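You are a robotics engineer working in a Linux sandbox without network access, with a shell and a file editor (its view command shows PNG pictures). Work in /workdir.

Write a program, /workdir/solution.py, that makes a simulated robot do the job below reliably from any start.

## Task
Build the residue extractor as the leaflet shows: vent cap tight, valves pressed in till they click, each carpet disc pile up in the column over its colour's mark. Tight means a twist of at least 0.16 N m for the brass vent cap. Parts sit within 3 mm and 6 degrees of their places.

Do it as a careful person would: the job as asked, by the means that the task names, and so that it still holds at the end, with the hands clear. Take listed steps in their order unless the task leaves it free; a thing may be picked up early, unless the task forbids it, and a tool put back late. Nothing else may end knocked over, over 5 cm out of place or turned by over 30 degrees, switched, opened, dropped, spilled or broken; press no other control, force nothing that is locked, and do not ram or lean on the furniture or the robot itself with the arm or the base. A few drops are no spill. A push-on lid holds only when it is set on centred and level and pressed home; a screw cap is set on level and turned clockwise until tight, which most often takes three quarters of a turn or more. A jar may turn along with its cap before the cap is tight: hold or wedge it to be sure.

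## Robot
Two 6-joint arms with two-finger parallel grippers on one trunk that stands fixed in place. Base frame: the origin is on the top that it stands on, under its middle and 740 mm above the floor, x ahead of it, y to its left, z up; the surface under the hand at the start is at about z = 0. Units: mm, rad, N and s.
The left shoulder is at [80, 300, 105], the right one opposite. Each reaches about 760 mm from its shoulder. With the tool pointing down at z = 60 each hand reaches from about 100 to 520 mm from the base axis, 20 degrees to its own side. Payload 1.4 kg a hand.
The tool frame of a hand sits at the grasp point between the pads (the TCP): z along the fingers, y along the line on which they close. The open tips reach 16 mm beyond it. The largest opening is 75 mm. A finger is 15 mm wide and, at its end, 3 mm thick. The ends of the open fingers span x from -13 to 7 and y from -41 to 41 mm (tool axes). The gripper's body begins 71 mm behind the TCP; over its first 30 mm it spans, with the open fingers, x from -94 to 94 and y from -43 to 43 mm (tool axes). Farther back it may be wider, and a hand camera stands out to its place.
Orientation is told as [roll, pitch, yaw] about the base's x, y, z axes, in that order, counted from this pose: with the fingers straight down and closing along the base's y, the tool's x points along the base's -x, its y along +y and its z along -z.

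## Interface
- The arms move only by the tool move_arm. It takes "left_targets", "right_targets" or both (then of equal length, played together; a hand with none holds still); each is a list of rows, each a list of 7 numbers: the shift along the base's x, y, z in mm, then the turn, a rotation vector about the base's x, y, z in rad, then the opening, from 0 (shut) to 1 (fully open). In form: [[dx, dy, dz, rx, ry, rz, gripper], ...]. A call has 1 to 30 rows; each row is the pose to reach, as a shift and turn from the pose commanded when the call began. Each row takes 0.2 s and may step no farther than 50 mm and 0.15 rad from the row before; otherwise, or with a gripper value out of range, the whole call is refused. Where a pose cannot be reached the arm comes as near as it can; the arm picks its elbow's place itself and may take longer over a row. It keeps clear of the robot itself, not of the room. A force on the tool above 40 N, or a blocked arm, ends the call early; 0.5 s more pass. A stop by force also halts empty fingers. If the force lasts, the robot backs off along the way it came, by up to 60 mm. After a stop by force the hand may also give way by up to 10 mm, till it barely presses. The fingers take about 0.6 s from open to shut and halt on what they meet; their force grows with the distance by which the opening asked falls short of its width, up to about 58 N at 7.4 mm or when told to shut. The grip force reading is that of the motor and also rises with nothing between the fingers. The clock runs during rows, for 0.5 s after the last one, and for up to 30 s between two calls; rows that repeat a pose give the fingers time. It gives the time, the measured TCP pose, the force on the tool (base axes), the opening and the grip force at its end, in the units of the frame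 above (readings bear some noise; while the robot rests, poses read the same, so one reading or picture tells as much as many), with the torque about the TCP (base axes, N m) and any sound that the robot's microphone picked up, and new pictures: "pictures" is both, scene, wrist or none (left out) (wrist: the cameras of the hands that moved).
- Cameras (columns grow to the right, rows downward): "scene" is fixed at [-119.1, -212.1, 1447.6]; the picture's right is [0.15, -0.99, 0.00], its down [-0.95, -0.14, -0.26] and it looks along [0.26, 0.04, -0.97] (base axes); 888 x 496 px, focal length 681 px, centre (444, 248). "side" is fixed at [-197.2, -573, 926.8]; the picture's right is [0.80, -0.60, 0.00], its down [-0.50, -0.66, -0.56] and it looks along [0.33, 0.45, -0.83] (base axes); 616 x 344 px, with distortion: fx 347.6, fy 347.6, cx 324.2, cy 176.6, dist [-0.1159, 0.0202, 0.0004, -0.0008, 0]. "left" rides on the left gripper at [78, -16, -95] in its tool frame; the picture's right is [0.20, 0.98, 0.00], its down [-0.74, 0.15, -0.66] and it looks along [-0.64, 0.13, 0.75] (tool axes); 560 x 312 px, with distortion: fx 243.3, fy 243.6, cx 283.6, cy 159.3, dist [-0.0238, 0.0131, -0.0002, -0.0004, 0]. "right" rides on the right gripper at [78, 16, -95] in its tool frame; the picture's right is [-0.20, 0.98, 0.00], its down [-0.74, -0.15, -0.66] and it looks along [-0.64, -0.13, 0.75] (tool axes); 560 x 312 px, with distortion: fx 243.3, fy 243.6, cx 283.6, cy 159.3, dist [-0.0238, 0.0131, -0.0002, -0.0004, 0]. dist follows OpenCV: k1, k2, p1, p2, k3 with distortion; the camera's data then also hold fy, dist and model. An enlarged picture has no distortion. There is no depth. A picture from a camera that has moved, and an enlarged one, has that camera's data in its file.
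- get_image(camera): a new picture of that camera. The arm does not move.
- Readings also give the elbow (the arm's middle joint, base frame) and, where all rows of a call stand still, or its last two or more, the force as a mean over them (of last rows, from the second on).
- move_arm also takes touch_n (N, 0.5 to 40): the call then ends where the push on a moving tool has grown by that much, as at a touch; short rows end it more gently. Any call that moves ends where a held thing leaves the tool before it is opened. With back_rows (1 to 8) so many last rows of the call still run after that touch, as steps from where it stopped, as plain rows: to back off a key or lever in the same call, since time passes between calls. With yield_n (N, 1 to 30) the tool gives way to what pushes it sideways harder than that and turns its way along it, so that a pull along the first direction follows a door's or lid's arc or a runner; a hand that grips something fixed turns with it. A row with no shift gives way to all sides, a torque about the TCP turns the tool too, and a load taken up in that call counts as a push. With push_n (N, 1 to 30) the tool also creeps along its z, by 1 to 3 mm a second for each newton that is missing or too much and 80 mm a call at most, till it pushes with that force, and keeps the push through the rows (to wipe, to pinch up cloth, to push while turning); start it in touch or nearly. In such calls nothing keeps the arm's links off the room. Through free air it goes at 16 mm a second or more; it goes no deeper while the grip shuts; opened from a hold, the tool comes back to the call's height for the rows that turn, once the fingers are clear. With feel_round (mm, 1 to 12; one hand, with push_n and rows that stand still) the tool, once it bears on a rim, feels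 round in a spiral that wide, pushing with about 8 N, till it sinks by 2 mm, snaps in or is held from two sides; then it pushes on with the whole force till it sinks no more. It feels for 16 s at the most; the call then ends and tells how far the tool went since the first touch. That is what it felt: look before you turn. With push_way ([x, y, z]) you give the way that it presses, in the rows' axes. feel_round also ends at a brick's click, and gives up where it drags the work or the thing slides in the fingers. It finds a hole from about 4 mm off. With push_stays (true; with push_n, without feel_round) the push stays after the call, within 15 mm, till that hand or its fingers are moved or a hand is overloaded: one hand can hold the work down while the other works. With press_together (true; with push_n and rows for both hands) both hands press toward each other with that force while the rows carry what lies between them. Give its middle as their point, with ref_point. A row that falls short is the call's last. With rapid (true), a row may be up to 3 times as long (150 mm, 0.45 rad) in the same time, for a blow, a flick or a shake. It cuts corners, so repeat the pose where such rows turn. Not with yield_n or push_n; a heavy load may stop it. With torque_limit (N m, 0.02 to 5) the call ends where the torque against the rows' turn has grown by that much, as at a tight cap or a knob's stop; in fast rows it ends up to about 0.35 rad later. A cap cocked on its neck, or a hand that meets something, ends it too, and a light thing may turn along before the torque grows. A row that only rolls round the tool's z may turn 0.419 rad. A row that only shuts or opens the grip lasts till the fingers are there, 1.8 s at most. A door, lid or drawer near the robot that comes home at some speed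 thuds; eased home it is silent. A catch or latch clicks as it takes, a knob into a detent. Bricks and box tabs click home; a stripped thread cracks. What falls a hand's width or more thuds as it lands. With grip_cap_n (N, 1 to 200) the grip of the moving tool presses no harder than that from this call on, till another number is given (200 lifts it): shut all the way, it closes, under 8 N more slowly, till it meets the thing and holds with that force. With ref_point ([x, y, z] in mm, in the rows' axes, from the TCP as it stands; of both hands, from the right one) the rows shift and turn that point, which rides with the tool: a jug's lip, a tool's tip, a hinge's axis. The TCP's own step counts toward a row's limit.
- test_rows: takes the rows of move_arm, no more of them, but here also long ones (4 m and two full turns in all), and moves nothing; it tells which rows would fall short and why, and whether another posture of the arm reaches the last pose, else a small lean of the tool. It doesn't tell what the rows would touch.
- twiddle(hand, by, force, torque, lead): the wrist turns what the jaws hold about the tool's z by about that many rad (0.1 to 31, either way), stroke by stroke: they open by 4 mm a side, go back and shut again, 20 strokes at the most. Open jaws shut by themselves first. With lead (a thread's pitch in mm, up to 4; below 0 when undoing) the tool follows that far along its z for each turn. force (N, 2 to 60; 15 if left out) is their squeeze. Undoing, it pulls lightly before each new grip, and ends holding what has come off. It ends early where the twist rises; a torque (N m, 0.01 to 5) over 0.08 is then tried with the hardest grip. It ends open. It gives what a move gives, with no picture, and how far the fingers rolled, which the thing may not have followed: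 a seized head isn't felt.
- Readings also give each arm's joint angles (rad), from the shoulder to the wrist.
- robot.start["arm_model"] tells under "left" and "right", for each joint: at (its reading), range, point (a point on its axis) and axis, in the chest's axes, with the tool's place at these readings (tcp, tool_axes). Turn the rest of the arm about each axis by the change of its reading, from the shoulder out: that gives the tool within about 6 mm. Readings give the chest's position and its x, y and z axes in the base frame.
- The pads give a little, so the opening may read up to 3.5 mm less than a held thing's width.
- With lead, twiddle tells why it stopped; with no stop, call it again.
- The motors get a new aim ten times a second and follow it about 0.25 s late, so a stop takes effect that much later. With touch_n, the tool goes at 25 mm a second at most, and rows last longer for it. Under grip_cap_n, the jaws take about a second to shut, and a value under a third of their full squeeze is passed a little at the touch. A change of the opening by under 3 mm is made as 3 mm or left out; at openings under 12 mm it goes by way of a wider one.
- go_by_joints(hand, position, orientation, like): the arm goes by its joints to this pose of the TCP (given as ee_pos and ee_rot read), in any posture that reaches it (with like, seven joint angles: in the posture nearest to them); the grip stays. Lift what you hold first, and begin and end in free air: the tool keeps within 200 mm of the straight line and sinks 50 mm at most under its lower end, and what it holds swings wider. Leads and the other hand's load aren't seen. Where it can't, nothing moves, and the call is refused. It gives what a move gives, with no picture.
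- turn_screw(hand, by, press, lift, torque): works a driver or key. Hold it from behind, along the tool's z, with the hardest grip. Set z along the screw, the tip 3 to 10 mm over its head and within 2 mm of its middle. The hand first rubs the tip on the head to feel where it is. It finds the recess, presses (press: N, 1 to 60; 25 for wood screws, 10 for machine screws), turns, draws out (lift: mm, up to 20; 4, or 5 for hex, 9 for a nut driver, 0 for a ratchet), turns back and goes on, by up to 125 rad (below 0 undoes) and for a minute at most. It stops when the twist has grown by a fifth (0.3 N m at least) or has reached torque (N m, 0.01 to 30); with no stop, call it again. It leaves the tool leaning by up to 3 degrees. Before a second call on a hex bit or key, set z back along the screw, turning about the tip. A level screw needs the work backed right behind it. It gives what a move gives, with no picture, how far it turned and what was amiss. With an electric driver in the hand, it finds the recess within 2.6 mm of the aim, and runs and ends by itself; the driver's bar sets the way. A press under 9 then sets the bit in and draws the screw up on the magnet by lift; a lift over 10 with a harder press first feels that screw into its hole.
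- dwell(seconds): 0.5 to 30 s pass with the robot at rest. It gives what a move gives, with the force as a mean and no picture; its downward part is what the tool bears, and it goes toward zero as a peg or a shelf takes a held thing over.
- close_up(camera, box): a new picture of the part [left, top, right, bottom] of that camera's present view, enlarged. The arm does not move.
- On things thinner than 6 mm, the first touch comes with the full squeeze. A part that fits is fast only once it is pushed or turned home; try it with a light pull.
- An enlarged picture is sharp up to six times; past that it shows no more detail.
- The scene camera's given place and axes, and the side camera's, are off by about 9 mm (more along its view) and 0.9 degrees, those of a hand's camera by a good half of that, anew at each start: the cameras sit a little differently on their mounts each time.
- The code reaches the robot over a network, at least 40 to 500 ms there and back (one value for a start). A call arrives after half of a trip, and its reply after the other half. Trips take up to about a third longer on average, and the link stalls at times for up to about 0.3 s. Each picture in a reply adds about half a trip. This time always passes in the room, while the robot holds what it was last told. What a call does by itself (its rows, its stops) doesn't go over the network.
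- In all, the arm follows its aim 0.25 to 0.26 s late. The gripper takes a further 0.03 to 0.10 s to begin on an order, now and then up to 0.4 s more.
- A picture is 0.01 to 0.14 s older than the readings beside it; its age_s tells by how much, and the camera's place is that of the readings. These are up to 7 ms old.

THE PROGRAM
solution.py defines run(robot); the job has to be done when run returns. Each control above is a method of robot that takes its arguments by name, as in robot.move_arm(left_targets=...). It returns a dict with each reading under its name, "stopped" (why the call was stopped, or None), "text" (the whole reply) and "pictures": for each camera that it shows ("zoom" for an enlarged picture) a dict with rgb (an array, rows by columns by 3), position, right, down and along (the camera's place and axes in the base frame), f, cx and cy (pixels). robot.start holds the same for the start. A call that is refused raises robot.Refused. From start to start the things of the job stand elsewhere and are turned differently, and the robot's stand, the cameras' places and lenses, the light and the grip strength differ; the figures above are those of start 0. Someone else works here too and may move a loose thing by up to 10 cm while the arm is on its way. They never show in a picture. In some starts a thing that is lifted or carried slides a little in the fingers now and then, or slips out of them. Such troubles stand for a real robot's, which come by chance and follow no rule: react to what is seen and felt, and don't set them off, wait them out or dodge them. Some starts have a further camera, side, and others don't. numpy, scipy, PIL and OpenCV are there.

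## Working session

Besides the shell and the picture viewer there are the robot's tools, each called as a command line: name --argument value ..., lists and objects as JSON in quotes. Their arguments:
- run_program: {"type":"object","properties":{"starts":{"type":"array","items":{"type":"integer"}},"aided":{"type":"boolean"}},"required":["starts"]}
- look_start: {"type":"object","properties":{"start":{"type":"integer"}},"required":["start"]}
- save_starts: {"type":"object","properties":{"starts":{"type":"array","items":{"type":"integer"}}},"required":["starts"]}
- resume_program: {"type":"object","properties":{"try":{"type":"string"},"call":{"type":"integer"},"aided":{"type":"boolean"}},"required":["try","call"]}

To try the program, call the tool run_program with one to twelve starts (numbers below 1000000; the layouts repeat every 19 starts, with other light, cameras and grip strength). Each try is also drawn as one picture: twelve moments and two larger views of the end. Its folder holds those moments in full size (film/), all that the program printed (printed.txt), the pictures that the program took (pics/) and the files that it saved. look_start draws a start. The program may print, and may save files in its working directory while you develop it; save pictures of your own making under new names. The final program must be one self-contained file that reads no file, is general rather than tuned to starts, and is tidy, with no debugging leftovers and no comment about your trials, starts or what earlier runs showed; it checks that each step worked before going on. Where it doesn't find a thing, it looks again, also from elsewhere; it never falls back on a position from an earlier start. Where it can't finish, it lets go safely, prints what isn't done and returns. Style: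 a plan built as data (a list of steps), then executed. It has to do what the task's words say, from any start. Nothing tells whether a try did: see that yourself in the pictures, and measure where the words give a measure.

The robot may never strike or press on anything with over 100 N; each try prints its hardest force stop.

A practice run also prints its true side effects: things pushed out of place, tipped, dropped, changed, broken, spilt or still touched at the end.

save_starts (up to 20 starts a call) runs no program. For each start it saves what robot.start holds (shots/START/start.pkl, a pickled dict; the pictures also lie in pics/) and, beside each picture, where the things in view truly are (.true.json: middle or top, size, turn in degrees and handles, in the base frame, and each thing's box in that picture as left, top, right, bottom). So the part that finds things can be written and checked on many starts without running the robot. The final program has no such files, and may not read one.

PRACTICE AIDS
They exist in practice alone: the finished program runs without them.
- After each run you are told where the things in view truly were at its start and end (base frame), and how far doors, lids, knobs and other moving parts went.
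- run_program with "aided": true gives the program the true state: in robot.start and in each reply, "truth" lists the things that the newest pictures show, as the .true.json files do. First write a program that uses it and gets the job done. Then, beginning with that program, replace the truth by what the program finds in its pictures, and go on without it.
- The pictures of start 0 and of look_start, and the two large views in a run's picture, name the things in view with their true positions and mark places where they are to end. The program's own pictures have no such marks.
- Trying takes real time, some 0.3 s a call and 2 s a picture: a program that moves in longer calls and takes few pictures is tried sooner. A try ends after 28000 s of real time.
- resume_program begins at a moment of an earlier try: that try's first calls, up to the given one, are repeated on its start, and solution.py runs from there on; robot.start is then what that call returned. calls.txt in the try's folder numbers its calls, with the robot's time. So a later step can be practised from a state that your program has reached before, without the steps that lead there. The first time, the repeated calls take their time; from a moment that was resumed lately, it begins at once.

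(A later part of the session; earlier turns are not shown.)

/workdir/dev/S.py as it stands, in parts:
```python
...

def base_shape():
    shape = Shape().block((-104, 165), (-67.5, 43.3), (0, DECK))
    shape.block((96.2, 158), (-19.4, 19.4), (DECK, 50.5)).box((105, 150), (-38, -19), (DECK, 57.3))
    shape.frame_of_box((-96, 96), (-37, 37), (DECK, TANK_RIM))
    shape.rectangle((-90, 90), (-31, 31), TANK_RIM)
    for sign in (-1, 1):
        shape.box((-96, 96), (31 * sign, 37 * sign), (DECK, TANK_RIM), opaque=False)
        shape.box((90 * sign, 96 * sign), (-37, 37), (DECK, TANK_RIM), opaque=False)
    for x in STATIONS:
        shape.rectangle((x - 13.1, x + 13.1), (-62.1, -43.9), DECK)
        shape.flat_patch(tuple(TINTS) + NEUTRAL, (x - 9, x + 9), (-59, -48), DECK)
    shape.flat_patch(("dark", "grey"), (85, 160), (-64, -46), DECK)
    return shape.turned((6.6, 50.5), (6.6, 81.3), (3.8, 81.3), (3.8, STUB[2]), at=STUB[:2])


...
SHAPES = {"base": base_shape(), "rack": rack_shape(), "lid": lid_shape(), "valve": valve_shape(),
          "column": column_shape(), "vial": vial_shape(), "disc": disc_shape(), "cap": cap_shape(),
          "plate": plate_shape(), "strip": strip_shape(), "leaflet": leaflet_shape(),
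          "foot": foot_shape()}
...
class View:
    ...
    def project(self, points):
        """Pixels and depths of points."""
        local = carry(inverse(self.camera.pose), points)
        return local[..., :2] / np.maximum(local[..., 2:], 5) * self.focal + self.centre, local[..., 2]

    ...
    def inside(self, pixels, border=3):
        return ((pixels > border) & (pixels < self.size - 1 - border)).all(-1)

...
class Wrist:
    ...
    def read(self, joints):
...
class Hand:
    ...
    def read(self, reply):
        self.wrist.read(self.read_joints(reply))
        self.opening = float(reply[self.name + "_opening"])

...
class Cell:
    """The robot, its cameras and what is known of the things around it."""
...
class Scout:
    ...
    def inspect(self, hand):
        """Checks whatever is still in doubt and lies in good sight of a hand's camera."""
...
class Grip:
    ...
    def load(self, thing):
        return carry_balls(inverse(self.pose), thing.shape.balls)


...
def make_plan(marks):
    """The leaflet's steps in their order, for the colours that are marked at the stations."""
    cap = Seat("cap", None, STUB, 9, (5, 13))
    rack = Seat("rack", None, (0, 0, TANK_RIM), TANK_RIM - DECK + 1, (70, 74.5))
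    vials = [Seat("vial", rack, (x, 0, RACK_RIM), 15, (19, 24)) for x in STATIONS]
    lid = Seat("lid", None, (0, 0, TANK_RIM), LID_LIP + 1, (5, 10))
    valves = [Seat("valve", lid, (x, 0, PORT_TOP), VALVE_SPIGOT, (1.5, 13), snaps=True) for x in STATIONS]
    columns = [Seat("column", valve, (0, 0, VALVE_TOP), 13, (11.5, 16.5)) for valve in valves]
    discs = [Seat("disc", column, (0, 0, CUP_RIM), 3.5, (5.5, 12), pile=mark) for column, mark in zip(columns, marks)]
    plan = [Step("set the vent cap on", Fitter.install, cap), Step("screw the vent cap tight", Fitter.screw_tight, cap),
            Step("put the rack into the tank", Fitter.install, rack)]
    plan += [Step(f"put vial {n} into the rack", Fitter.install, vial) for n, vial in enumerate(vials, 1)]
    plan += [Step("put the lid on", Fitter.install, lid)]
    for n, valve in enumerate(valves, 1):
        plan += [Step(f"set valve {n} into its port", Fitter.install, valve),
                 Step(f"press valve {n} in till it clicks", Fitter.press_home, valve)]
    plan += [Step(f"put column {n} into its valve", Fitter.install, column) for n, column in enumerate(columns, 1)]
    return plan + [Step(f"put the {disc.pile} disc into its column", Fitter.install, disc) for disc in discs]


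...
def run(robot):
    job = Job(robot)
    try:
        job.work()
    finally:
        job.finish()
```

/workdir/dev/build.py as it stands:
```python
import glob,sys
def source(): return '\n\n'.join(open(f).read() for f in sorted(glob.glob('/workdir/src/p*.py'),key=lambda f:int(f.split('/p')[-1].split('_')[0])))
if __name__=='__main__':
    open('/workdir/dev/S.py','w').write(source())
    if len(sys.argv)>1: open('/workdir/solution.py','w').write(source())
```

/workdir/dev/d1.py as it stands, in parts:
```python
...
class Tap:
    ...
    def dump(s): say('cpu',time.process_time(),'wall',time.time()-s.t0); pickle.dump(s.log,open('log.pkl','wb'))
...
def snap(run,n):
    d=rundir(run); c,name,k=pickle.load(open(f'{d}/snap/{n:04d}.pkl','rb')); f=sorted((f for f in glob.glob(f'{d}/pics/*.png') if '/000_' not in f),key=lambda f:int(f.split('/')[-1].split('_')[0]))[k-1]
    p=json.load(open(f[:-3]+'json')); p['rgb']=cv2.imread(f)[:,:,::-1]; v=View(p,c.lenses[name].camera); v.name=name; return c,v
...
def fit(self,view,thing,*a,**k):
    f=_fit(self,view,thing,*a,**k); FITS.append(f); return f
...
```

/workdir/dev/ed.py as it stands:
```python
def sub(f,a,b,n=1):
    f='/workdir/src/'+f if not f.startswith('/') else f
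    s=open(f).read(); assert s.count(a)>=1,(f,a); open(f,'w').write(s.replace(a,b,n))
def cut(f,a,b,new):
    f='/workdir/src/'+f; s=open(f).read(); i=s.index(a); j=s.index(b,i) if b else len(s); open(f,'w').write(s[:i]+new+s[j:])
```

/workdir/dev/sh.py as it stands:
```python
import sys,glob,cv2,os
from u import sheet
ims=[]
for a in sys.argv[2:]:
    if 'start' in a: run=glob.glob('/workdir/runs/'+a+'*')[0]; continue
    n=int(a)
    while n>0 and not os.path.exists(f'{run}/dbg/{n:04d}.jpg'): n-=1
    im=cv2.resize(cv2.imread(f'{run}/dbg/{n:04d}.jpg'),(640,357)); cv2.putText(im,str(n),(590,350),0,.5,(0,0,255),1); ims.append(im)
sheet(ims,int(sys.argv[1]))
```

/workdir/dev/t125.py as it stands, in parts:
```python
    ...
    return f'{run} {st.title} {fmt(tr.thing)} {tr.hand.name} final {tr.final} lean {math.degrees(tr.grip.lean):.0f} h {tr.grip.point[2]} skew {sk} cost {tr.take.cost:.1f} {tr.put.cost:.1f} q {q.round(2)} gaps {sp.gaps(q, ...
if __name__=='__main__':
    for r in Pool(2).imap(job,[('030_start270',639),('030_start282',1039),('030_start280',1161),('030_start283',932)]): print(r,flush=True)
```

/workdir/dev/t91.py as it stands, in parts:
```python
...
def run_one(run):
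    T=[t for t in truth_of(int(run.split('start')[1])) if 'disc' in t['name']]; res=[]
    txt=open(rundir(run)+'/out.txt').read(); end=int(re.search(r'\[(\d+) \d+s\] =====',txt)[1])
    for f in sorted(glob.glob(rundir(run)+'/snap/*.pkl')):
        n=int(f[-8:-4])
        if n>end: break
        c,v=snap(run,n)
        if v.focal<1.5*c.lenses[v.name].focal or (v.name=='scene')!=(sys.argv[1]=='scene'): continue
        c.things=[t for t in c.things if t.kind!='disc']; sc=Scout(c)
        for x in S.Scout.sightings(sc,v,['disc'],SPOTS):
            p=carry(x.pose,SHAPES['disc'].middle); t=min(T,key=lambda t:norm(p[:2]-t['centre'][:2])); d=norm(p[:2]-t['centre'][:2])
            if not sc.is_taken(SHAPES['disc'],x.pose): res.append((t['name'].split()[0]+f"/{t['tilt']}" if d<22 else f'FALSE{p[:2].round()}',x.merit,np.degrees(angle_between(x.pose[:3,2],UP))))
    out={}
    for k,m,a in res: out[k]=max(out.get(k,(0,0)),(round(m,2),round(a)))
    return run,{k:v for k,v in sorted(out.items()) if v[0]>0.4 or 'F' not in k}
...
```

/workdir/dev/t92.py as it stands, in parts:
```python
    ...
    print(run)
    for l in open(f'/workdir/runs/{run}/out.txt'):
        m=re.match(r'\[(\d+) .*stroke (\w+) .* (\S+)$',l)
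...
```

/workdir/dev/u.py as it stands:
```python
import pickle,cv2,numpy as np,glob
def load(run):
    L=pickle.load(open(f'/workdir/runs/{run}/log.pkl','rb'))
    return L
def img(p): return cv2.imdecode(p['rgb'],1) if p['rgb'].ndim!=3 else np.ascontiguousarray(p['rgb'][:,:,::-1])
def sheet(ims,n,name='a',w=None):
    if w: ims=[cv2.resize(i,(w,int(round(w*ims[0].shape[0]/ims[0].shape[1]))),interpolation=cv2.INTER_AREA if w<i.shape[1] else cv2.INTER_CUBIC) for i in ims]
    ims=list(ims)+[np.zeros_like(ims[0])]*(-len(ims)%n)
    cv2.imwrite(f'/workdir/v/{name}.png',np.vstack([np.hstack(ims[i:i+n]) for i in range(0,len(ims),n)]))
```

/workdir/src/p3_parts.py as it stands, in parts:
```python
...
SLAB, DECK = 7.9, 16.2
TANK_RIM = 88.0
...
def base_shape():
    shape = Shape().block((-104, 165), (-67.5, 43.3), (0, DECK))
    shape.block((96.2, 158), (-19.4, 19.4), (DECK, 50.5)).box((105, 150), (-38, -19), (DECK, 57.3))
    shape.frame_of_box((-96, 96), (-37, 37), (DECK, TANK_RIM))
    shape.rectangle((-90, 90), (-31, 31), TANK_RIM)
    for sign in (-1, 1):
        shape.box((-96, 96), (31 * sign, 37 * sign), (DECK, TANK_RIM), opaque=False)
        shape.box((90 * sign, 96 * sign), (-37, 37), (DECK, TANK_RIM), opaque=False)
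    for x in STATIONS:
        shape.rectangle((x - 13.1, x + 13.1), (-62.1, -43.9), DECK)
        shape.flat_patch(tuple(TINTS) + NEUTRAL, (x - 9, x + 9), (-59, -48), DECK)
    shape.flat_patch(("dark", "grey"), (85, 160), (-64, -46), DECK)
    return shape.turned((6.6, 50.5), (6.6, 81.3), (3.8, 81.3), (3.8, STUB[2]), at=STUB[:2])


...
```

View /workdir/v/a.png

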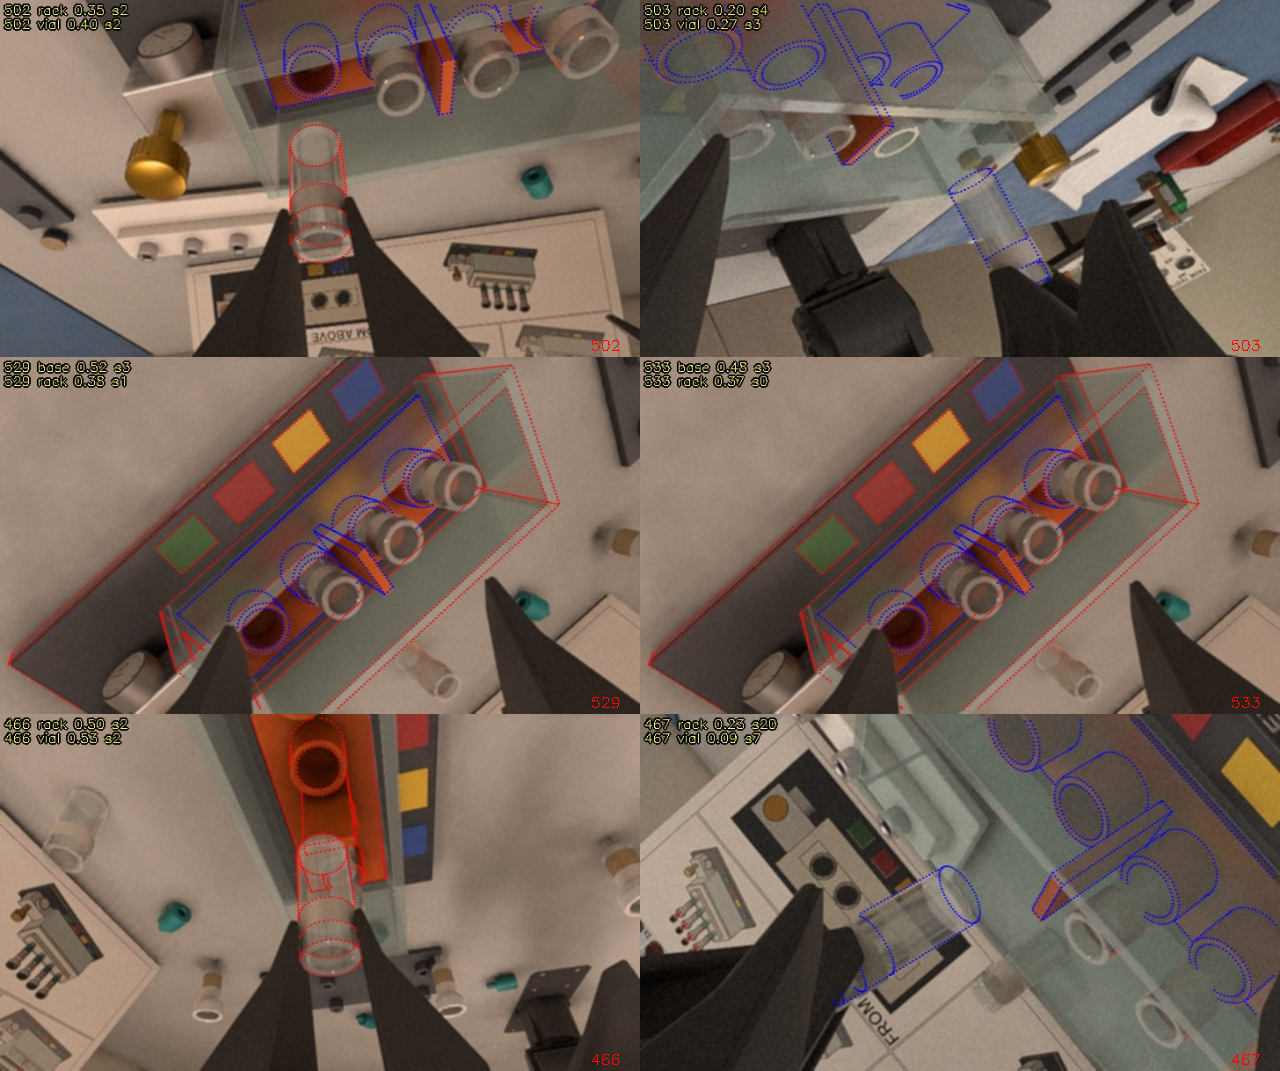

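```bash
cd /workdir/dev; sed -n 1,219p ../src/p2_shapes.py | grep -n "opaque\|def \|class " | head -60; cat > t126.py <<'E'
from d1 import *
import re,sys
from multiprocessing import Pool
import inspect
src=inspect.getsource(S.base_shape).replace(', opaque=False',''); ns=dict(S.__dict__); exec(src,ns); B0=SHAPES['base']; B1=ns['base_shape']()
def job(run):
    L=open(f'{run}/out.txt').read().split('\n'); H=[(int(l[1:].split()[0]),l) for l in L if '=====' in l]
    a=next(n for n,l in H if 'put vial 1' in l); b=next((n for n,l in H if 'put the lid' in l or n>a+330),a+300); out=[]
    for f in sorted(glob.glob(run+'/snap/*.pkl'))[::2]:
        n=int(f[-8:-4])
        if not a<n<b: continue
        c,v=snap(run.split('/')[-1],n)
        for t in c.things:
            if t.kind in('rack','base') or t.kind=='vial' and t.parent:
                if t.kind=='rack' and not t.parent: continue
                SHAPES['base']=B0
                if not v.inside(v.project(t.centre)[0],-30) or v.name=='scene': continue
                r=[]
                for B in (B0,B1):
                    SHAPES['base']=B; F=S.Cell.fit(c,v,t); r+=[F.merit,F.count,F.surprise]
                out.append((t.kind+('H' if t.held else ''),v.focal>260,*r,run[-3:],n))
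    return out
if __name__=='__main__':
    R=sum(Pool(2).map(job,sorted(glob.glob('/workdir/runs/030_*'))[::2]+['/workdir/runs/030_start269']),[]); pickle.dump(R,open('/tmp/r126.pkl','wb'))
    for k in ('rack','base','vial','vialH'):
      for z in (0,1):
        X=np.array([r[2:8] for r in R if r[0]==k and r[1]==z]); th={'rack':.4,'base':.36}.get(k,.33)
        print(k,z,len(X),'merit',np.percentile(X[:,0],[5,25,50,75]).round(2),'->',np.percentile(X[:,3],[5,25,50,75]).round(2),'pass',((X[:,0]>th)&(X[:,1]>=25)).mean().round(2),((X[:,3]>th)&(X[:,4]>=25)).mean().round(2),'count',np.percentile(X[:,4],[5,25,50]).round(),'sur90',np.percentile(X[:,2],90).round(),np.percentile(X[:,5],90).round())
E
time timeout 570 python t126.py
```

```text
7:def carry_balls(pose, balls):
11:def circle(radius, z):
18:class Solids:
21:    def __init__(self, planes, balls, opaque):
22:        self.planes, self.balls, self.opaque = planes, balls, opaque
25:    def hull(corners, opaque=True):
33:        return Solids(np.resize(planes, (1, FACES, 4)), ball[None], np.array([opaque]))
36:    def join(groups):
38:        fields = [(g.planes, g.balls, g.opaque) for g in [empty, *groups]]
41:    def pick(self, mask):
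42:        return Solids(self.planes[mask], self.balls[mask], self.opaque[mask])
44:    def moved(self, pose):
45:        return Solids(self.planes @ inverse(pose), carry_balls(pose, self.balls), self.opaque)
47:    def grown(self, by):
48:        return Solids(self.planes - [0, 0, 0, by], self.balls + [0, 0, 0, by], self.opaque)
50:    def heights(self, points):
56:    def clearance(self, balls, limit=40.0):
66:    def hide(self, points, eye):
67:        """Which of the points the opaque solids hide from the eye."""
74:        near = self.pick(self.opaque & (apart < self.balls[:, 3] + reach * (1 - along)))
88:class Shape:
92:    def __init__(self, roughness=0.0):
97:    def line(self, *corners):
104:    def rectangle(self, xs, ys, z):
107:    def rings(self, *rings, at=(0, 0)):
111:    def rim(self, radius, z, facing):
116:    def bulk(self, corners, opaque=True):
117:        self.pieces.append(Solids.hull(corners, opaque))
121:    def box(self, xs, ys, zs, opaque=True):
122:        return self.bulk(list(itertools.product(xs, ys, zs)), opaque)
124:    def frame_of_box(self, xs, ys, zs):
129:    def block(self, xs, ys, zs):
133:    def turned(self, *profile, at=(0, 0), opaque=True):
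140:                           for r, z in (low, high) for a in angle], opaque)
143:    def round_patch(self, tints, *rings, facing=0):
150:    def flat_patch(self, tints, xs, ys, z, plane=np.eye(4)):
156:    def solids(self):
160:    def wires(self):
164:    def skeleton(self):
168:    def balls(self):
175:    def middle(self):
179:    def radius(self):
182:    def edges(self, eye, step):
206:class Group:
211:    def __init__(self, things):
216:    def edges(self, eye, step):
rack 0 34 merit [0.23 0.31 0.37 0.51] -> [0.   0.   0.42 0.56] pass 0.47 0.41 count [ 0.  0. 18.] sur90 4.0 2.0
rack 1 115 merit [0.19 0.29 0.37 0.55] -> [0.   0.42 0.58 0.67] pass 0.43 0.5 count [ 0. 14. 25.] sur90 7.0 3.0
base 0 50 merit [0.39 0.46 0.49 0.53] -> [0.42 0.52 0.59 0.64] pass 0.98 0.98 count [128. 179. 214.] sur90 5.0 5.0
base 1 120 merit [0.34 0.45 0.51 0.57] -> [0.4  0.54 0.63 0.73] pass 0.94 0.98 count [142. 174. 207.] sur90 13.0 11.0
vial 0 59 merit [0.   0.22 0.29 0.51] -> [0.   0.   0.28 0.54] pass 0.41 0.37 count [ 0.  0. 26.] sur90 2.0 1.0
vial 1 157 merit [0.23 0.32 0.39 0.49] -> [0.   0.37 0.5  0.61] pass 0.69 0.71 count [ 0. 28. 41.] sur90 4.0 3.0
vialH 0 32 merit [0.2  0.28 0.43 0.46] -> [0.2  0.28 0.43 0.46] pass 0.62 0.62 count [ 39.  50. 116.] sur90 2.0 2.0
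vialH 1 108 merit [0.28 0.39 0.46 0.52] -> [0.28 0.44 0.5  0.54] pass 0.88 0.93 count [ 47. 100. 140.] sur90 6.0 4.0
real	0m38.664s
user	0m58.446s
sys	0m1.580s
```

```bash
cd /workdir/dev; sed -i "s/out.append((t.kind+('H' if t.held else ''),v.focal>260,/out.append((t.kind+('H' if t.held else ''),any(h.load and h.name==v.name for h in c.hands) if any(h.load for h in c.hands) else 2,/; s/for z in (0,1):/for z in (0,1,2):/; s/        print(k,z,len(X)/        len(X) and print(k,z,len(X)/; s/\[::2\]+\['\/workdir\/runs\/030_start269'\]//" t126.py; time timeout 570 python t126.py; python - <<'E'
import pickle,numpy as np
R=pickle.load(open('/tmp/r126.pkl','rb'))
for r in R:
    if r[0]=='rack' and r[1]==1 and (r[5]<.42 or r[6]<40): print(np.round(r[2:8],2),r[8:])
E
```

```text
rack 0 111 merit [0.19 0.25 0.3  0.36] -> [0.   0.   0.46 0.63] pass 0.13 0.14 count [ 0.  0. 15.] sur90 9.0 2.0
rack 1 104 merit [0.32 0.47 0.55 0.59] -> [0.43 0.53 0.59 0.64] pass 0.83 1.0 count [ 43. 118. 183.] sur90 4.0 4.0
rack 2 54 merit [0.25 0.35 0.47 0.61] -> [0.   0.36 0.55 0.68] pass 0.56 0.52 count [ 0. 13. 36.] sur90 8.0 5.0
base 0 109 merit [0.33 0.41 0.46 0.51] -> [0.39 0.51 0.56 0.64] pass 0.94 0.98 count [164. 197. 229.] sur90 13.0 11.0
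base 1 95 merit [0.44 0.5  0.56 0.6 ] -> [0.58 0.65 0.71 0.75] pass 1.0 1.0 count [106. 146. 169.] sur90 8.0 5.0
base 2 80 merit [0.43 0.49 0.53 0.59] -> [0.5  0.58 0.63 0.73] pass 0.99 0.99 count [118. 188. 221.] sur90 11.0 10.0
vial 0 134 merit [0.2  0.29 0.36 0.42] -> [0.   0.31 0.47 0.58] pass 0.57 0.57 count [ 0. 19. 30.] sur90 4.0 3.0
vial 1 149 merit [0.   0.28 0.41 0.53] -> [0.   0.28 0.42 0.58] pass 0.63 0.63 count [ 0. 35. 56.] sur90 4.0 4.0
vial 2 106 merit [0.   0.36 0.5  0.66] -> [0.   0.35 0.56 0.68] pass 0.78 0.75 count [ 0. 27. 61.] sur90 3.0 2.0
vialH 0 111 merit [0.23 0.31 0.38 0.43] -> [0.23 0.33 0.42 0.49] pass 0.68 0.76 count [40. 50. 94.] sur90 9.0 4.0
vialH 1 130 merit [0.41 0.46 0.5  0.54] -> [0.42 0.47 0.51 0.56] pass 0.99 0.99 count [122. 146. 169.] sur90 4.0 4.0
[  0.5  289.     3.44   0.41 222.     0.41] ('269', 464)
[  0.61 194.     3.96   0.41 138.     5.09] ('278', 864)
[  0.51 195.     0.99   0.4  112.     0.88] ('278', 963)
[  0.55 198.     2.41   0.41 141.     1.99] ('282', 389)
[  0.34 311.     1.37   0.66  39.     0.7 ] ('283', 646)
[3.30e-01 3.21e+02 7.70e-01 6.10e-01 3.60e+01 1.70e-01] ('283', 650)
[  0.52 228.     5.96   0.41 149.     3.5 ] ('284', 462)
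real	1m1.867s
user	1m40.092s
sys	0m1.675s
```

```bash
cd /workdir/dev; python - <<'E'
from ed import sub, cut
sub('p3_parts.py','''(31 * sign, 37 * sign), (DECK, TANK_RIM), opaque=False)''','''(31 * sign, 37 * sign), (DECK, TANK_RIM))''')
sub('p3_parts.py','''(-37, 37), (DECK, TANK_RIM), opaque=False)''','''(-37, 37), (DECK, TANK_RIM))''')
E
python build.py; grep -n "PICK\|TROUBLE\|=====\|SKIP" ../runs/030_start276/out.txt | cut -c1-150 | tail -32
```

```text
924:[994 1467s] ===== set valve 3 into its port cpu 210.06
925:[1008 1467s]   PICK right valve@[403,-261,9] final lean 56 h 27 cost 0.17 1.07
969:[1052 1544s] ===== set valve 4 into its port cpu 214.35
970:[1153 1544s]   PICK left valve@[376,66,18] to T[277.  140.    9.5]z[-1.  0.  0.] lean 88 h 27 cost 1.64 0.05
976:[1163 1606s]   TROUBLE the left arm did not get where it was sent
977:[1163 1606s] ===== set valve 4 into its port cpu 223.84
992:[1246 1624s]   PICK right valve@[375,66,18] to T[ 400.  -243.     9.5]z[-0. -1.  0.] lean 88 h 27 cost 1.77 0.11
1006:[1265 1700s] ===== set valve 4 into its port cpu 234.90
1007:[1275 1700s]   PICK right valve@[398,-263,9] final lean 56 h 27 cost 0.17 1.26
1051:[1316 1773s] ===== put column 1 into its valve cpu 238.67
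1052:[1321 1773s]   PICK left column@[56,-76,33] final lean 40 h 60.50 cost 0.12 0.00
1129:[1382 1864s] ===== put column 2 into its valve cpu 244.88
1130:[1382 1864s]   PICK right column@[339,196,33] final lean 40 h 60.50 cost 0.00 0.17
1195:[1429 1938s] ===== put column 3 into its valve cpu 249.35
1196:[1429 1938s]   PICK right column@[173,-50,33] final lean 32 h 60.50 cost 0.00 0.50
1256:[1463 1997s] ===== put column 4 into its valve cpu 254.83
1257:[1463 1997s]   PICK right column@[359,-49,33] final lean 40 h 60.50 cost 0.04 0.76
1317:[1499 2058s] ===== put the blue disc into its column cpu 259.87
1318:[1617 2058s]   PICK right disc@[243,-437,7] to T[195.8 155.8  11.6]z[ 0.7   0.7  -0.17] lean 144 h 2.50 cost 2.12 1.47
1332:[1638 2155s] ===== put the blue disc into its column cpu 272.87
1333:[1647 2155s]   PICK left disc@[200,159,11] final lean 56 h 10 cost 0.10 3.07
1459:[1730 2284s]   TROUBLE the disc does not sit right
1460:[1730 2284s] ===== put the blue disc into its column cpu 288.55
1473:[1738 2301s] ===== put the yellow disc into its column cpu 289.45
1474:[1738 2301s]   PICK right disc@[193,-599,6] final lean 24 h 10 cost 0.00 1.84
1526:[1784 2373s] ===== put the red disc into its column cpu 294.45
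1527:[1808 2373s]   PICK right disc@[134,-362,6] to T[140. -80.   0.]z[0. 0. 1.] lean 16 h 7 cost 0.25 0.01
1540:[1831 2441s] ===== put the red disc into its column cpu 307.64
1541:[1854 2441s]   PICK right disc@[140,-81,6] final lean 24 h 10 cost 0.00 1.91
1602:[1913 2528s] ===== put the green disc into its column cpu 312.87
1603:[1913 2528s]   PICK right disc@[439,-556,6] final lean 24 h 10 cost 0.00 1.98
1649:[1954 2595s] ===== END cpu 316.37
```

```bash
cd /workdir/dev; sed -n 1333,1474p ../runs/030_start276/out.txt | cut -c1-150 | grep -v "leaflet\|plate\|strip\|foot\| base "; python sh.py 3 030_start276 1668 1690 1715 1720 1721 1725 1730 1737 1738
```

```text
[1647 2155s]   PICK left disc@[200,159,11] final lean 56 h 10 cost 0.10 3.07
[1652 2181s]   recheck left disc@[200,159,11]
[1653 2181s]   confirm left disc@[200,159,11] 0.48
[1654 2181s]       fit left disc m 0.73/0.78 n 359 sur 5 7.7px [-0.7 -2.6  0.2 -0.6  0.6  0. ]
[1656 2185s]       fit left disc m 0.73/0.78 n 363 sur 3 8.5px [-1.  -0.1  0.6 -0.5  0.7  0.1]
[1657 2187s]     steer [-0.3  0.  -3. ] [-0.1 -0.1  0. ] -> [0.3 0.5 0.3] in 1
[1658 2189s]     pinch 19.80 of 19.50 F 13.50
[1659 2191s]   insert left <Seat> <Stance>
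[1661 2199s]   face right <(12, 3)> <function> [[-1.21  0.2   1.5   0.5  -0.33 -0.24] [-1.21  0.2   1.45  0.54 -0.33 -0.25] [-1.21  0.2   1.54  0.47 -
[1663 2199s]       fit scene lid m 0.63/0.63 n 188 sur 0 0.6px [ 0.  0. -0.  0. -0. -0.]
[1664 2199s]       NOFIT side rack m 0.16/0.18 n 117 sur 3 0.4px [-1.9  1.7  0.8  0.   0.1 -0.1]
[1664 2199s]       fit side lid m 0.48/0.47 n 107 sur 0 0.4px [ 0.1 -0.1  0.1 -0.  -0.   0. ]
[1664 2199s]   watchers [left scene side] [-0.44 -0.09  0.89]
[1667 2199s]       fit left column m 0.54/0.58 n 237 sur 1 3.4px [-0.1 -0.   0.4 -0.2 -0.8  0. ]
[1667 2199s]       fit left disc m 0.63/0.68 n 110 sur 0 3.2px [ 0.6 -0.5 -1.1  0.7  0.7 -0. ]
[1667 2199s]       fit scene valve m 0.61/0.67 n 124 sur 4 3.5px [-0.3  0.1  0.   0.4  0.5  0. ]
[1667 2199s]       fit scene column m 0.74/0.75 n 186 sur 4 3.6px [-0.6 -0.1 -0.3  0.5 -0.2  0. ]
[1667 2199s]       fit scene disc m 0.62/0.63 n 32 sur 0 3.8px [-0.2  0.2  0.  -0.2 -0.2  0. ]
[1667 2199s]       fit side valve m 0.48/0.54 n 52 sur 7 2.4px [-0.4  0.2  1.8  0.4  0.2  0. ]
[1667 2199s]       fit side column m 0.66/0.68 n 126 sur 4 2.5px [-0.1 -0.2  0.7 -0.8 -0.4  0. ]
[1667 2199s]     placing disc aside 0.74 lean 1.02 depth -16.46 seen [valve column disc]
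[1674 2212s]     steer [  0.    1.2 -13.5] [-0.4 -1.1  0. ] -> [-0.2  0.   0.6] in 6
[1677 2212s]       fit left column m 0.61/0.62 n 273 sur 2 5.9px [ 0.9 -0.4  1.  -0.7 -0.2  0.1]
[1677 2212s]       fit left disc m 0.66/0.65 n 167 sur 0 5.7px [ 0.   0.1 -0.   0.3  0.4 -0. ]
[1677 2212s]       NOFIT scene valve m 0.59/0.87 n 123 sur 2 3.5px [-0.2  0.1  0.   0.3  0.3  0. ]
[1677 2212s]       fit scene column m 0.63/0.75 n 163 sur 26 3.6px [-0.9  0.1 -0.1  0.6 -0.3  0. ]
[1677 2212s]       fit scene disc m 0.28/0.63 WIDE n 41 sur 2 3.7px [-3.2 -2.7 -1.9 -1.2 -0.5 -0. ]
[1677 2212s]       fit side valve m 0.51/0.51 n 81 sur 1 2.4px [-0.2  0.5  0.6  0.1  0.  -0. ]
[1677 2212s]       fit side column m 0.71/0.74 n 88 sur 4 2.5px [-0.6  0.2  0.2 -0.1  0.2  0. ]
[1677 2212s]     placing disc aside 1.75 lean 0.30 depth 3.01 seen [valve column disc]
[1681 2219s]     steer [1.1 1.8 6. ] [-0.4  0.2 -0. ] -> [-0.  -0.1 -0.1] in 4
[1684 2219s]       fit left column m 0.74/0.76 n 276 sur 6 5.8px [ 0.1 -0.5 -0.4  0.6  0.7 -0. ]
[1684 2219s]       fit left disc m 0.54/0.68 n 171 sur 18 5.6px [-1.4 -0.2  4.   0.9  0.9  0. ]
[1684 2219s]       NOFIT scene valve m 0.63/0.90 n 120 sur 2 3.5px [-0.2  0.1  0.   0.3  0.3  0. ]
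[1684 2219s]       fit scene column m 0.72/0.78 n 182 sur 12 3.6px [-0.5  0.1  0.1  0.3 -0.3 -0. ]
[1684 2219s]       NOFIT scene disc m 0.23/0.51 n 43 sur 1 3.8px [-0.2  0.5  0.1 -0.2 -0.1  0. ]
[1684 2219s]       fit side valve m 0.54/0.54 n 81 sur 1 2.4px [-0.2  0.5  0.5  0.1 -0.  -0. ]
[1684 2219s]       fit side column m 0.69/0.70 n 93 sur 2 2.5px [-0.4  0.2  0.2 -0.1  0.2  0. ]
[1684 2219s]     placing disc aside 1.60 lean 0.26 depth -7.34 seen [valve column disc]
[1688 2226s]     steer [ 1.2 -0.3 -4.3] [-0.3  0.1 -0. ] -> [-0.2  0.2  0.4] in 4
[1691 2226s]       fit left column m 0.69/0.73 n 280 sur 9 5.9px [ 1.1 -0.2  0.2  0.5  0.7  0.1]
[1691 2226s]       fit left disc m 0.62/0.64 n 170 sur 1 5.7px [-0.1 -0.1  0.1  0.3  0.3  0. ]
[1691 2226s]       NOFIT scene valve m 0.61/0.92 n 119 sur 2 3.5px [-0.1  0.1  0.   0.3  0.4  0. ]
[1691 2226s]       fit scene column m 0.69/0.74 n 174 sur 10 3.6px [-0.4  0.   0.2  0.3 -0.4 -0. ]
[1691 2226s]       fit scene disc m 0.14/0.54 WIDE n 54 sur 0 3.7px [-1.4 -1.4 -1.1 -0.2 -0.1 -0. ]
[1691 2226s]       fit side valve m 0.53/0.53 n 81 sur 1 2.4px [-0.2  0.5  0.4  0.1 -0.  -0. ]
[1691 2226s]       fit side column m 0.70/0.70 n 88 sur 2 2.5px [-0.3  0.1  0.1 -0.1  0.1  0. ]
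[1691 2226s]     placing disc aside 1.44 lean 0.19 depth -0.04 seen [valve column disc]
[1696 2235s]     steer [1.  1.4 3. ] [-0.3 -0.3  0. ] -> [-0.1  0.   0.6] in 5
[1699 2235s]       fit left column m 0.73/0.71 n 280 sur 8 5.9px [-0.4 -0.9  0.2  0.3  0.7 -0.1]
[1699 2235s]       fit left disc m 0.56/0.70 n 165 sur 7 5.7px [-0.6  0.4  2.3  0.1  0.4 -0. ]
[1699 2235s]       NOFIT scene valve m 0.62/0.92 n 119 sur 2 3.5px [-0.1  0.1  0.   0.3  0.4  0. ]
[1699 2235s]       fit scene column m 0.70/0.75 n 184 sur 7 3.6px [-0.3  0.   0.2  0.2 -0.4 -0. ]
[1699 2235s]       NOFIT scene disc m 0.12/0.44 n 48 sur 1 3.7px [-0.4  0.3  0.1 -0.2 -0.1 -0. ]
[1699 2235s]       fit side valve m 0.54/0.56 n 81 sur 1 2.4px [-0.2  0.4  0.4  0.1 -0.  -0. ]
[1699 2235s]       fit side column m 0.70/0.70 n 90 sur 1 2.5px [-0.2  0.1  0.1 -0.1  0.1  0. ]
[1699 2235s]     placing disc aside 1.49 lean 0.36 depth -4.33 seen [valve column disc]
[1700 2238s]     steer [-0.3 -0.9 -1.3] [-0.1 -0.4  0. ] -> [-0.2 -0.5 -1.3] in 1
[1703 2238s]       fit left column m 0.68/0.70 n 276 sur 7 5.7px [ 0.6 -0.1 -0.3  0.3  0.6  0.1]
[1703 2238s]       fit left disc m 0.58/0.69 n 164 sur 1 5.5px [ 0.   0.2  0.1  0.2  0.1 -0. ]
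[1703 2238s]       fit scene valve m 0.61/0.63 n 118 sur 2 3.5px [-0.1  0.   0.   0.3  0.4  0. ]
[1703 2238s]       fit scene column m 0.74/0.77 n 182 sur 5 3.6px [-0.3  0.   0.2  0.2 -0.3 -0. ]
[1703 2238s]       fit scene disc m 0.12/0.44 WIDE n 63 sur 1 3.7px [-2.7 -2.4 -1.6 -0.9  0.1 -0. ]
[1703 2238s]       fit side valve m 0.49/0.51 n 79 sur 1 2.5px [-0.3  0.4  0.4  0.1  0.  -0. ]
[1703 2238s]       fit side column m 0.69/0.71 n 92 sur 2 2.5px [-0.2  0.1  0.1 -0.1  0.1  0. ]
[1703 2238s]     placing disc aside 1.17 lean 1.38 depth -0.64 seen [valve column disc]
[1705 2243s]     steer [0.8 1.1 2.4] [ 1.  -0.6  0. ] -> [0.1 0.2 0.7] in 2
[1708 2243s]       fit left column m 0.72/0.61 n 278 sur 5 5.9px [-0.3 -0.7 -0.2  0.2  0.5 -0.1]
[1708 2243s]       NOFIT left disc m 0.32/0.70 n 174 sur 17 5.7px [-1.3  0.   3.8  0.8  0.5 -0. ]
[1708 2243s]       fit scene valve m 0.63/0.65 n 118 sur 2 3.5px [-0.1  0.   0.   0.3  0.3  0. ]
[1708 2243s]       fit scene column m 0.67/0.71 n 186 sur 5 3.6px [-0.2  0.   0.1  0.1 -0.3 -0. ]
[1708 2243s]       NOFIT scene disc m 0.11/0.54 n 59 sur 1 3.7px [ 0.3 -0.4 -0.2 -0.5 -0.4  0. ]
[1708 2243s]       fit side valve m 0.55/0.57 n 81 sur 0 2.5px [-0.2  0.4  0.3  0.1 -0.  -0. ]
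[1708 2243s]       fit side column m 0.71/0.72 n 92 sur 1 2.5px [-0.2  0.1  0.1 -0.1  0.1  0. ]
[1708 2243s]     placing disc aside 0.84 lean 0.90 depth -2.39 seen [valve column]
[1710 2248s]     dip 14.45 got 12.99 in 2
[1713 2248s]       fit left column m 0.72/0.76 n 231 sur 5 5.7px [-0.1 -1.   0.3 -0.1  0.7 -0. ]
[1713 2248s]       NOFIT left disc m 0.36/0.72 n 136 sur 8 5.5px [-0.6  0.   3.9  0.7  0.3  0. ]
[1713 2248s]       fit scene valve m 0.60/0.64 n 118 sur 2 3.5px [-0.1  0.  -0.   0.4  0.2  0. ]
[1713 2248s]       fit scene column m 0.70/0.72 n 182 sur 3 3.6px [-0.1 -0.   0.1  0.2 -0.3  0. ]
[1713 2248s]       NOFIT scene disc m 0.33/0.54 n 13 sur 1 3.7px [ 0.6 -0.6 -0.5 -0.1 -0.2 -0. ]
[1713 2248s]       fit side valve m 0.51/0.54 n 88 sur 0 2.5px [-0.3  0.5  0.5  0.1  0.  -0. ]
[1713 2248s]       fit side column m 0.69/0.69 n 84 sur 1 2.5px [-0.1  0.1  0.1 -0.1  0.1  0. ]
[1713 2248s]     placing disc aside 0.65 lean 0.28 depth 4.02 seen [valve column]
[1713 2248s]   enter left [left scene side] <Seat> -> True
[1718 2254s]       fit left column m 0.60/0.61 n 279 sur 1 5.3px [ 0.1 -0.2 -0.9 -0.1  0.   0. ]
[1718 2254s]       NOFIT left disc m 0.11/0.29 n 54 sur 4 5.1px [ 0.1  0.2  5.5 -0.8 -0.2  0. ]
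[1718 2254s]       fit scene valve m 0.64/0.65 n 118 sur 2 3.5px [-0.  -0.  -0.   0.4  0.1  0. ]
[1718 2254s]       fit scene column m 0.67/0.68 n 200 sur 4 3.6px [-0.2 -0.   0.2  0.2 -0.3  0. ]
[1718 2254s]       fit side valve m 0.50/0.53 n 87 sur 1 2.5px [-0.3  0.5  0.4  0.1  0.  -0. ]
[1718 2254s]       fit side column m 0.56/0.68 n 152 sur 1 2.5px [-0.1  0.   0.   0.   0.1  0. ]
[1718 2254s]     placing disc aside 0.00 lean 0.00 depth 8.75 seen [valve column]
[1718 2254s]   visit [ 281.76 -148.81  193.83] [[-105.07   78.88   -3.46] [-105.72   78.03   -3.36] [-430.56  -83.01  865.2 ]]
[1723 2274s]   face right <(5, 3)> <function> -> True
[1723 2274s]   inspect right
[1724 2274s]       fit right lid m 0.63/0.67 n 193 sur 4 0.9px [ 1.4  0.2  0.8  0.  -0.2 -0.1]
[1725 2274s]       fit right column m 0.57/0.65 n 232 sur 10 3.4px [ 0.7 -0.5  1.4  0.3  0.2 -0.2]
[1725 2274s]       fit right disc m 0.40/0.54 n 38 sur 1 3.7px [ 0.2 -0.1  3.7  0.5  0.4 -0. ]
[1725 2274s]     placing disc aside 0.19 lean 0.59 depth 5.40 seen [column disc]
[1725 2274s]   visit [ 282.01 -148.8   197.22] [[-105.72   78.03   -3.36] [-430.56  -83.01  865.2 ] [ -29.67 -164.79  195.79]]
[1728 2284s]   face right <(5, 3)> <function> -> True
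[1728 2284s]   inspect right
[1729 2284s]       fit right lid m 0.59/0.62 n 258 sur 2 0.8px [ 1.   1.2  1.   0.1 -0.2  0.2]
[1729 2284s]       NOFIT right rack m 0.14/0.17 n 177 sur 3 0.7px [-1.2  0.3 -0.9  0.   0.2 -0. ]
[1730 2284s]       fit right valve m 0.58/0.67 n 124 sur 4 3.5px [-0.6  0.8  0.5  0.1 -0.   0.1]
[1730 2284s]       fit right column m 0.62/0.67 n 274 sur 10 3.7px [ 0.5  0.2 -0.2 -0.3 -0.5  0. ]
[1730 2284s]       fit right disc m 0.65/0.66 n 40 sur 1 3.9px [ 0.1  0.4  0.7 -0.1 -0.6  0. ]
[1730 2284s]     placing disc aside 0.45 lean 0.47 depth 4.71 seen [column valve disc]
[1730 2284s]   verify <Seat> disc@[282,-148,198] [left scene side] -> False
[1730 2284s]   TROUBLE the disc does not sit right
[1730 2284s] ===== put the blue disc into its column cpu 288.55
[1730 2284s]   recover 0
[1731 2287s]   back_off left
[1732 2288s]   back_off right
[1734 2293s]   visit [ 282.06 -148.31  198.01] [[-430.56  -83.01  865.2 ] [ -29.67 -164.79  195.79] [-204.69   -1.27  154.61]]
[1736 2301s]   face right <(5, 3)> <function> -> True
[1736 2301s]   inspect right
[1738 2301s]       fit right column m 0.58/0.66 n 299 sur 11 4.5px [ 1.  -0.1  0.8  0.3  0.4 -0.2]
[1738 2301s]       fit right disc m 0.55/0.48 n 50 sur 1 4.6px [-0.3 -0.2 -1.4 -1.2  1.2 -0. ]
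[1738 2301s]     placing disc aside 0.23 lean 1.06 depth 6.22 seen [column disc]
[1738 2301s]   verify <Seat> disc@[282,-148,197] -> True
[1738 2301s] ===== put the yellow disc into its column cpu 289.45
[1738 2301s]   PICK right disc@[193,-599,6] final lean 24 h 10 cost 0.00 1.84
```

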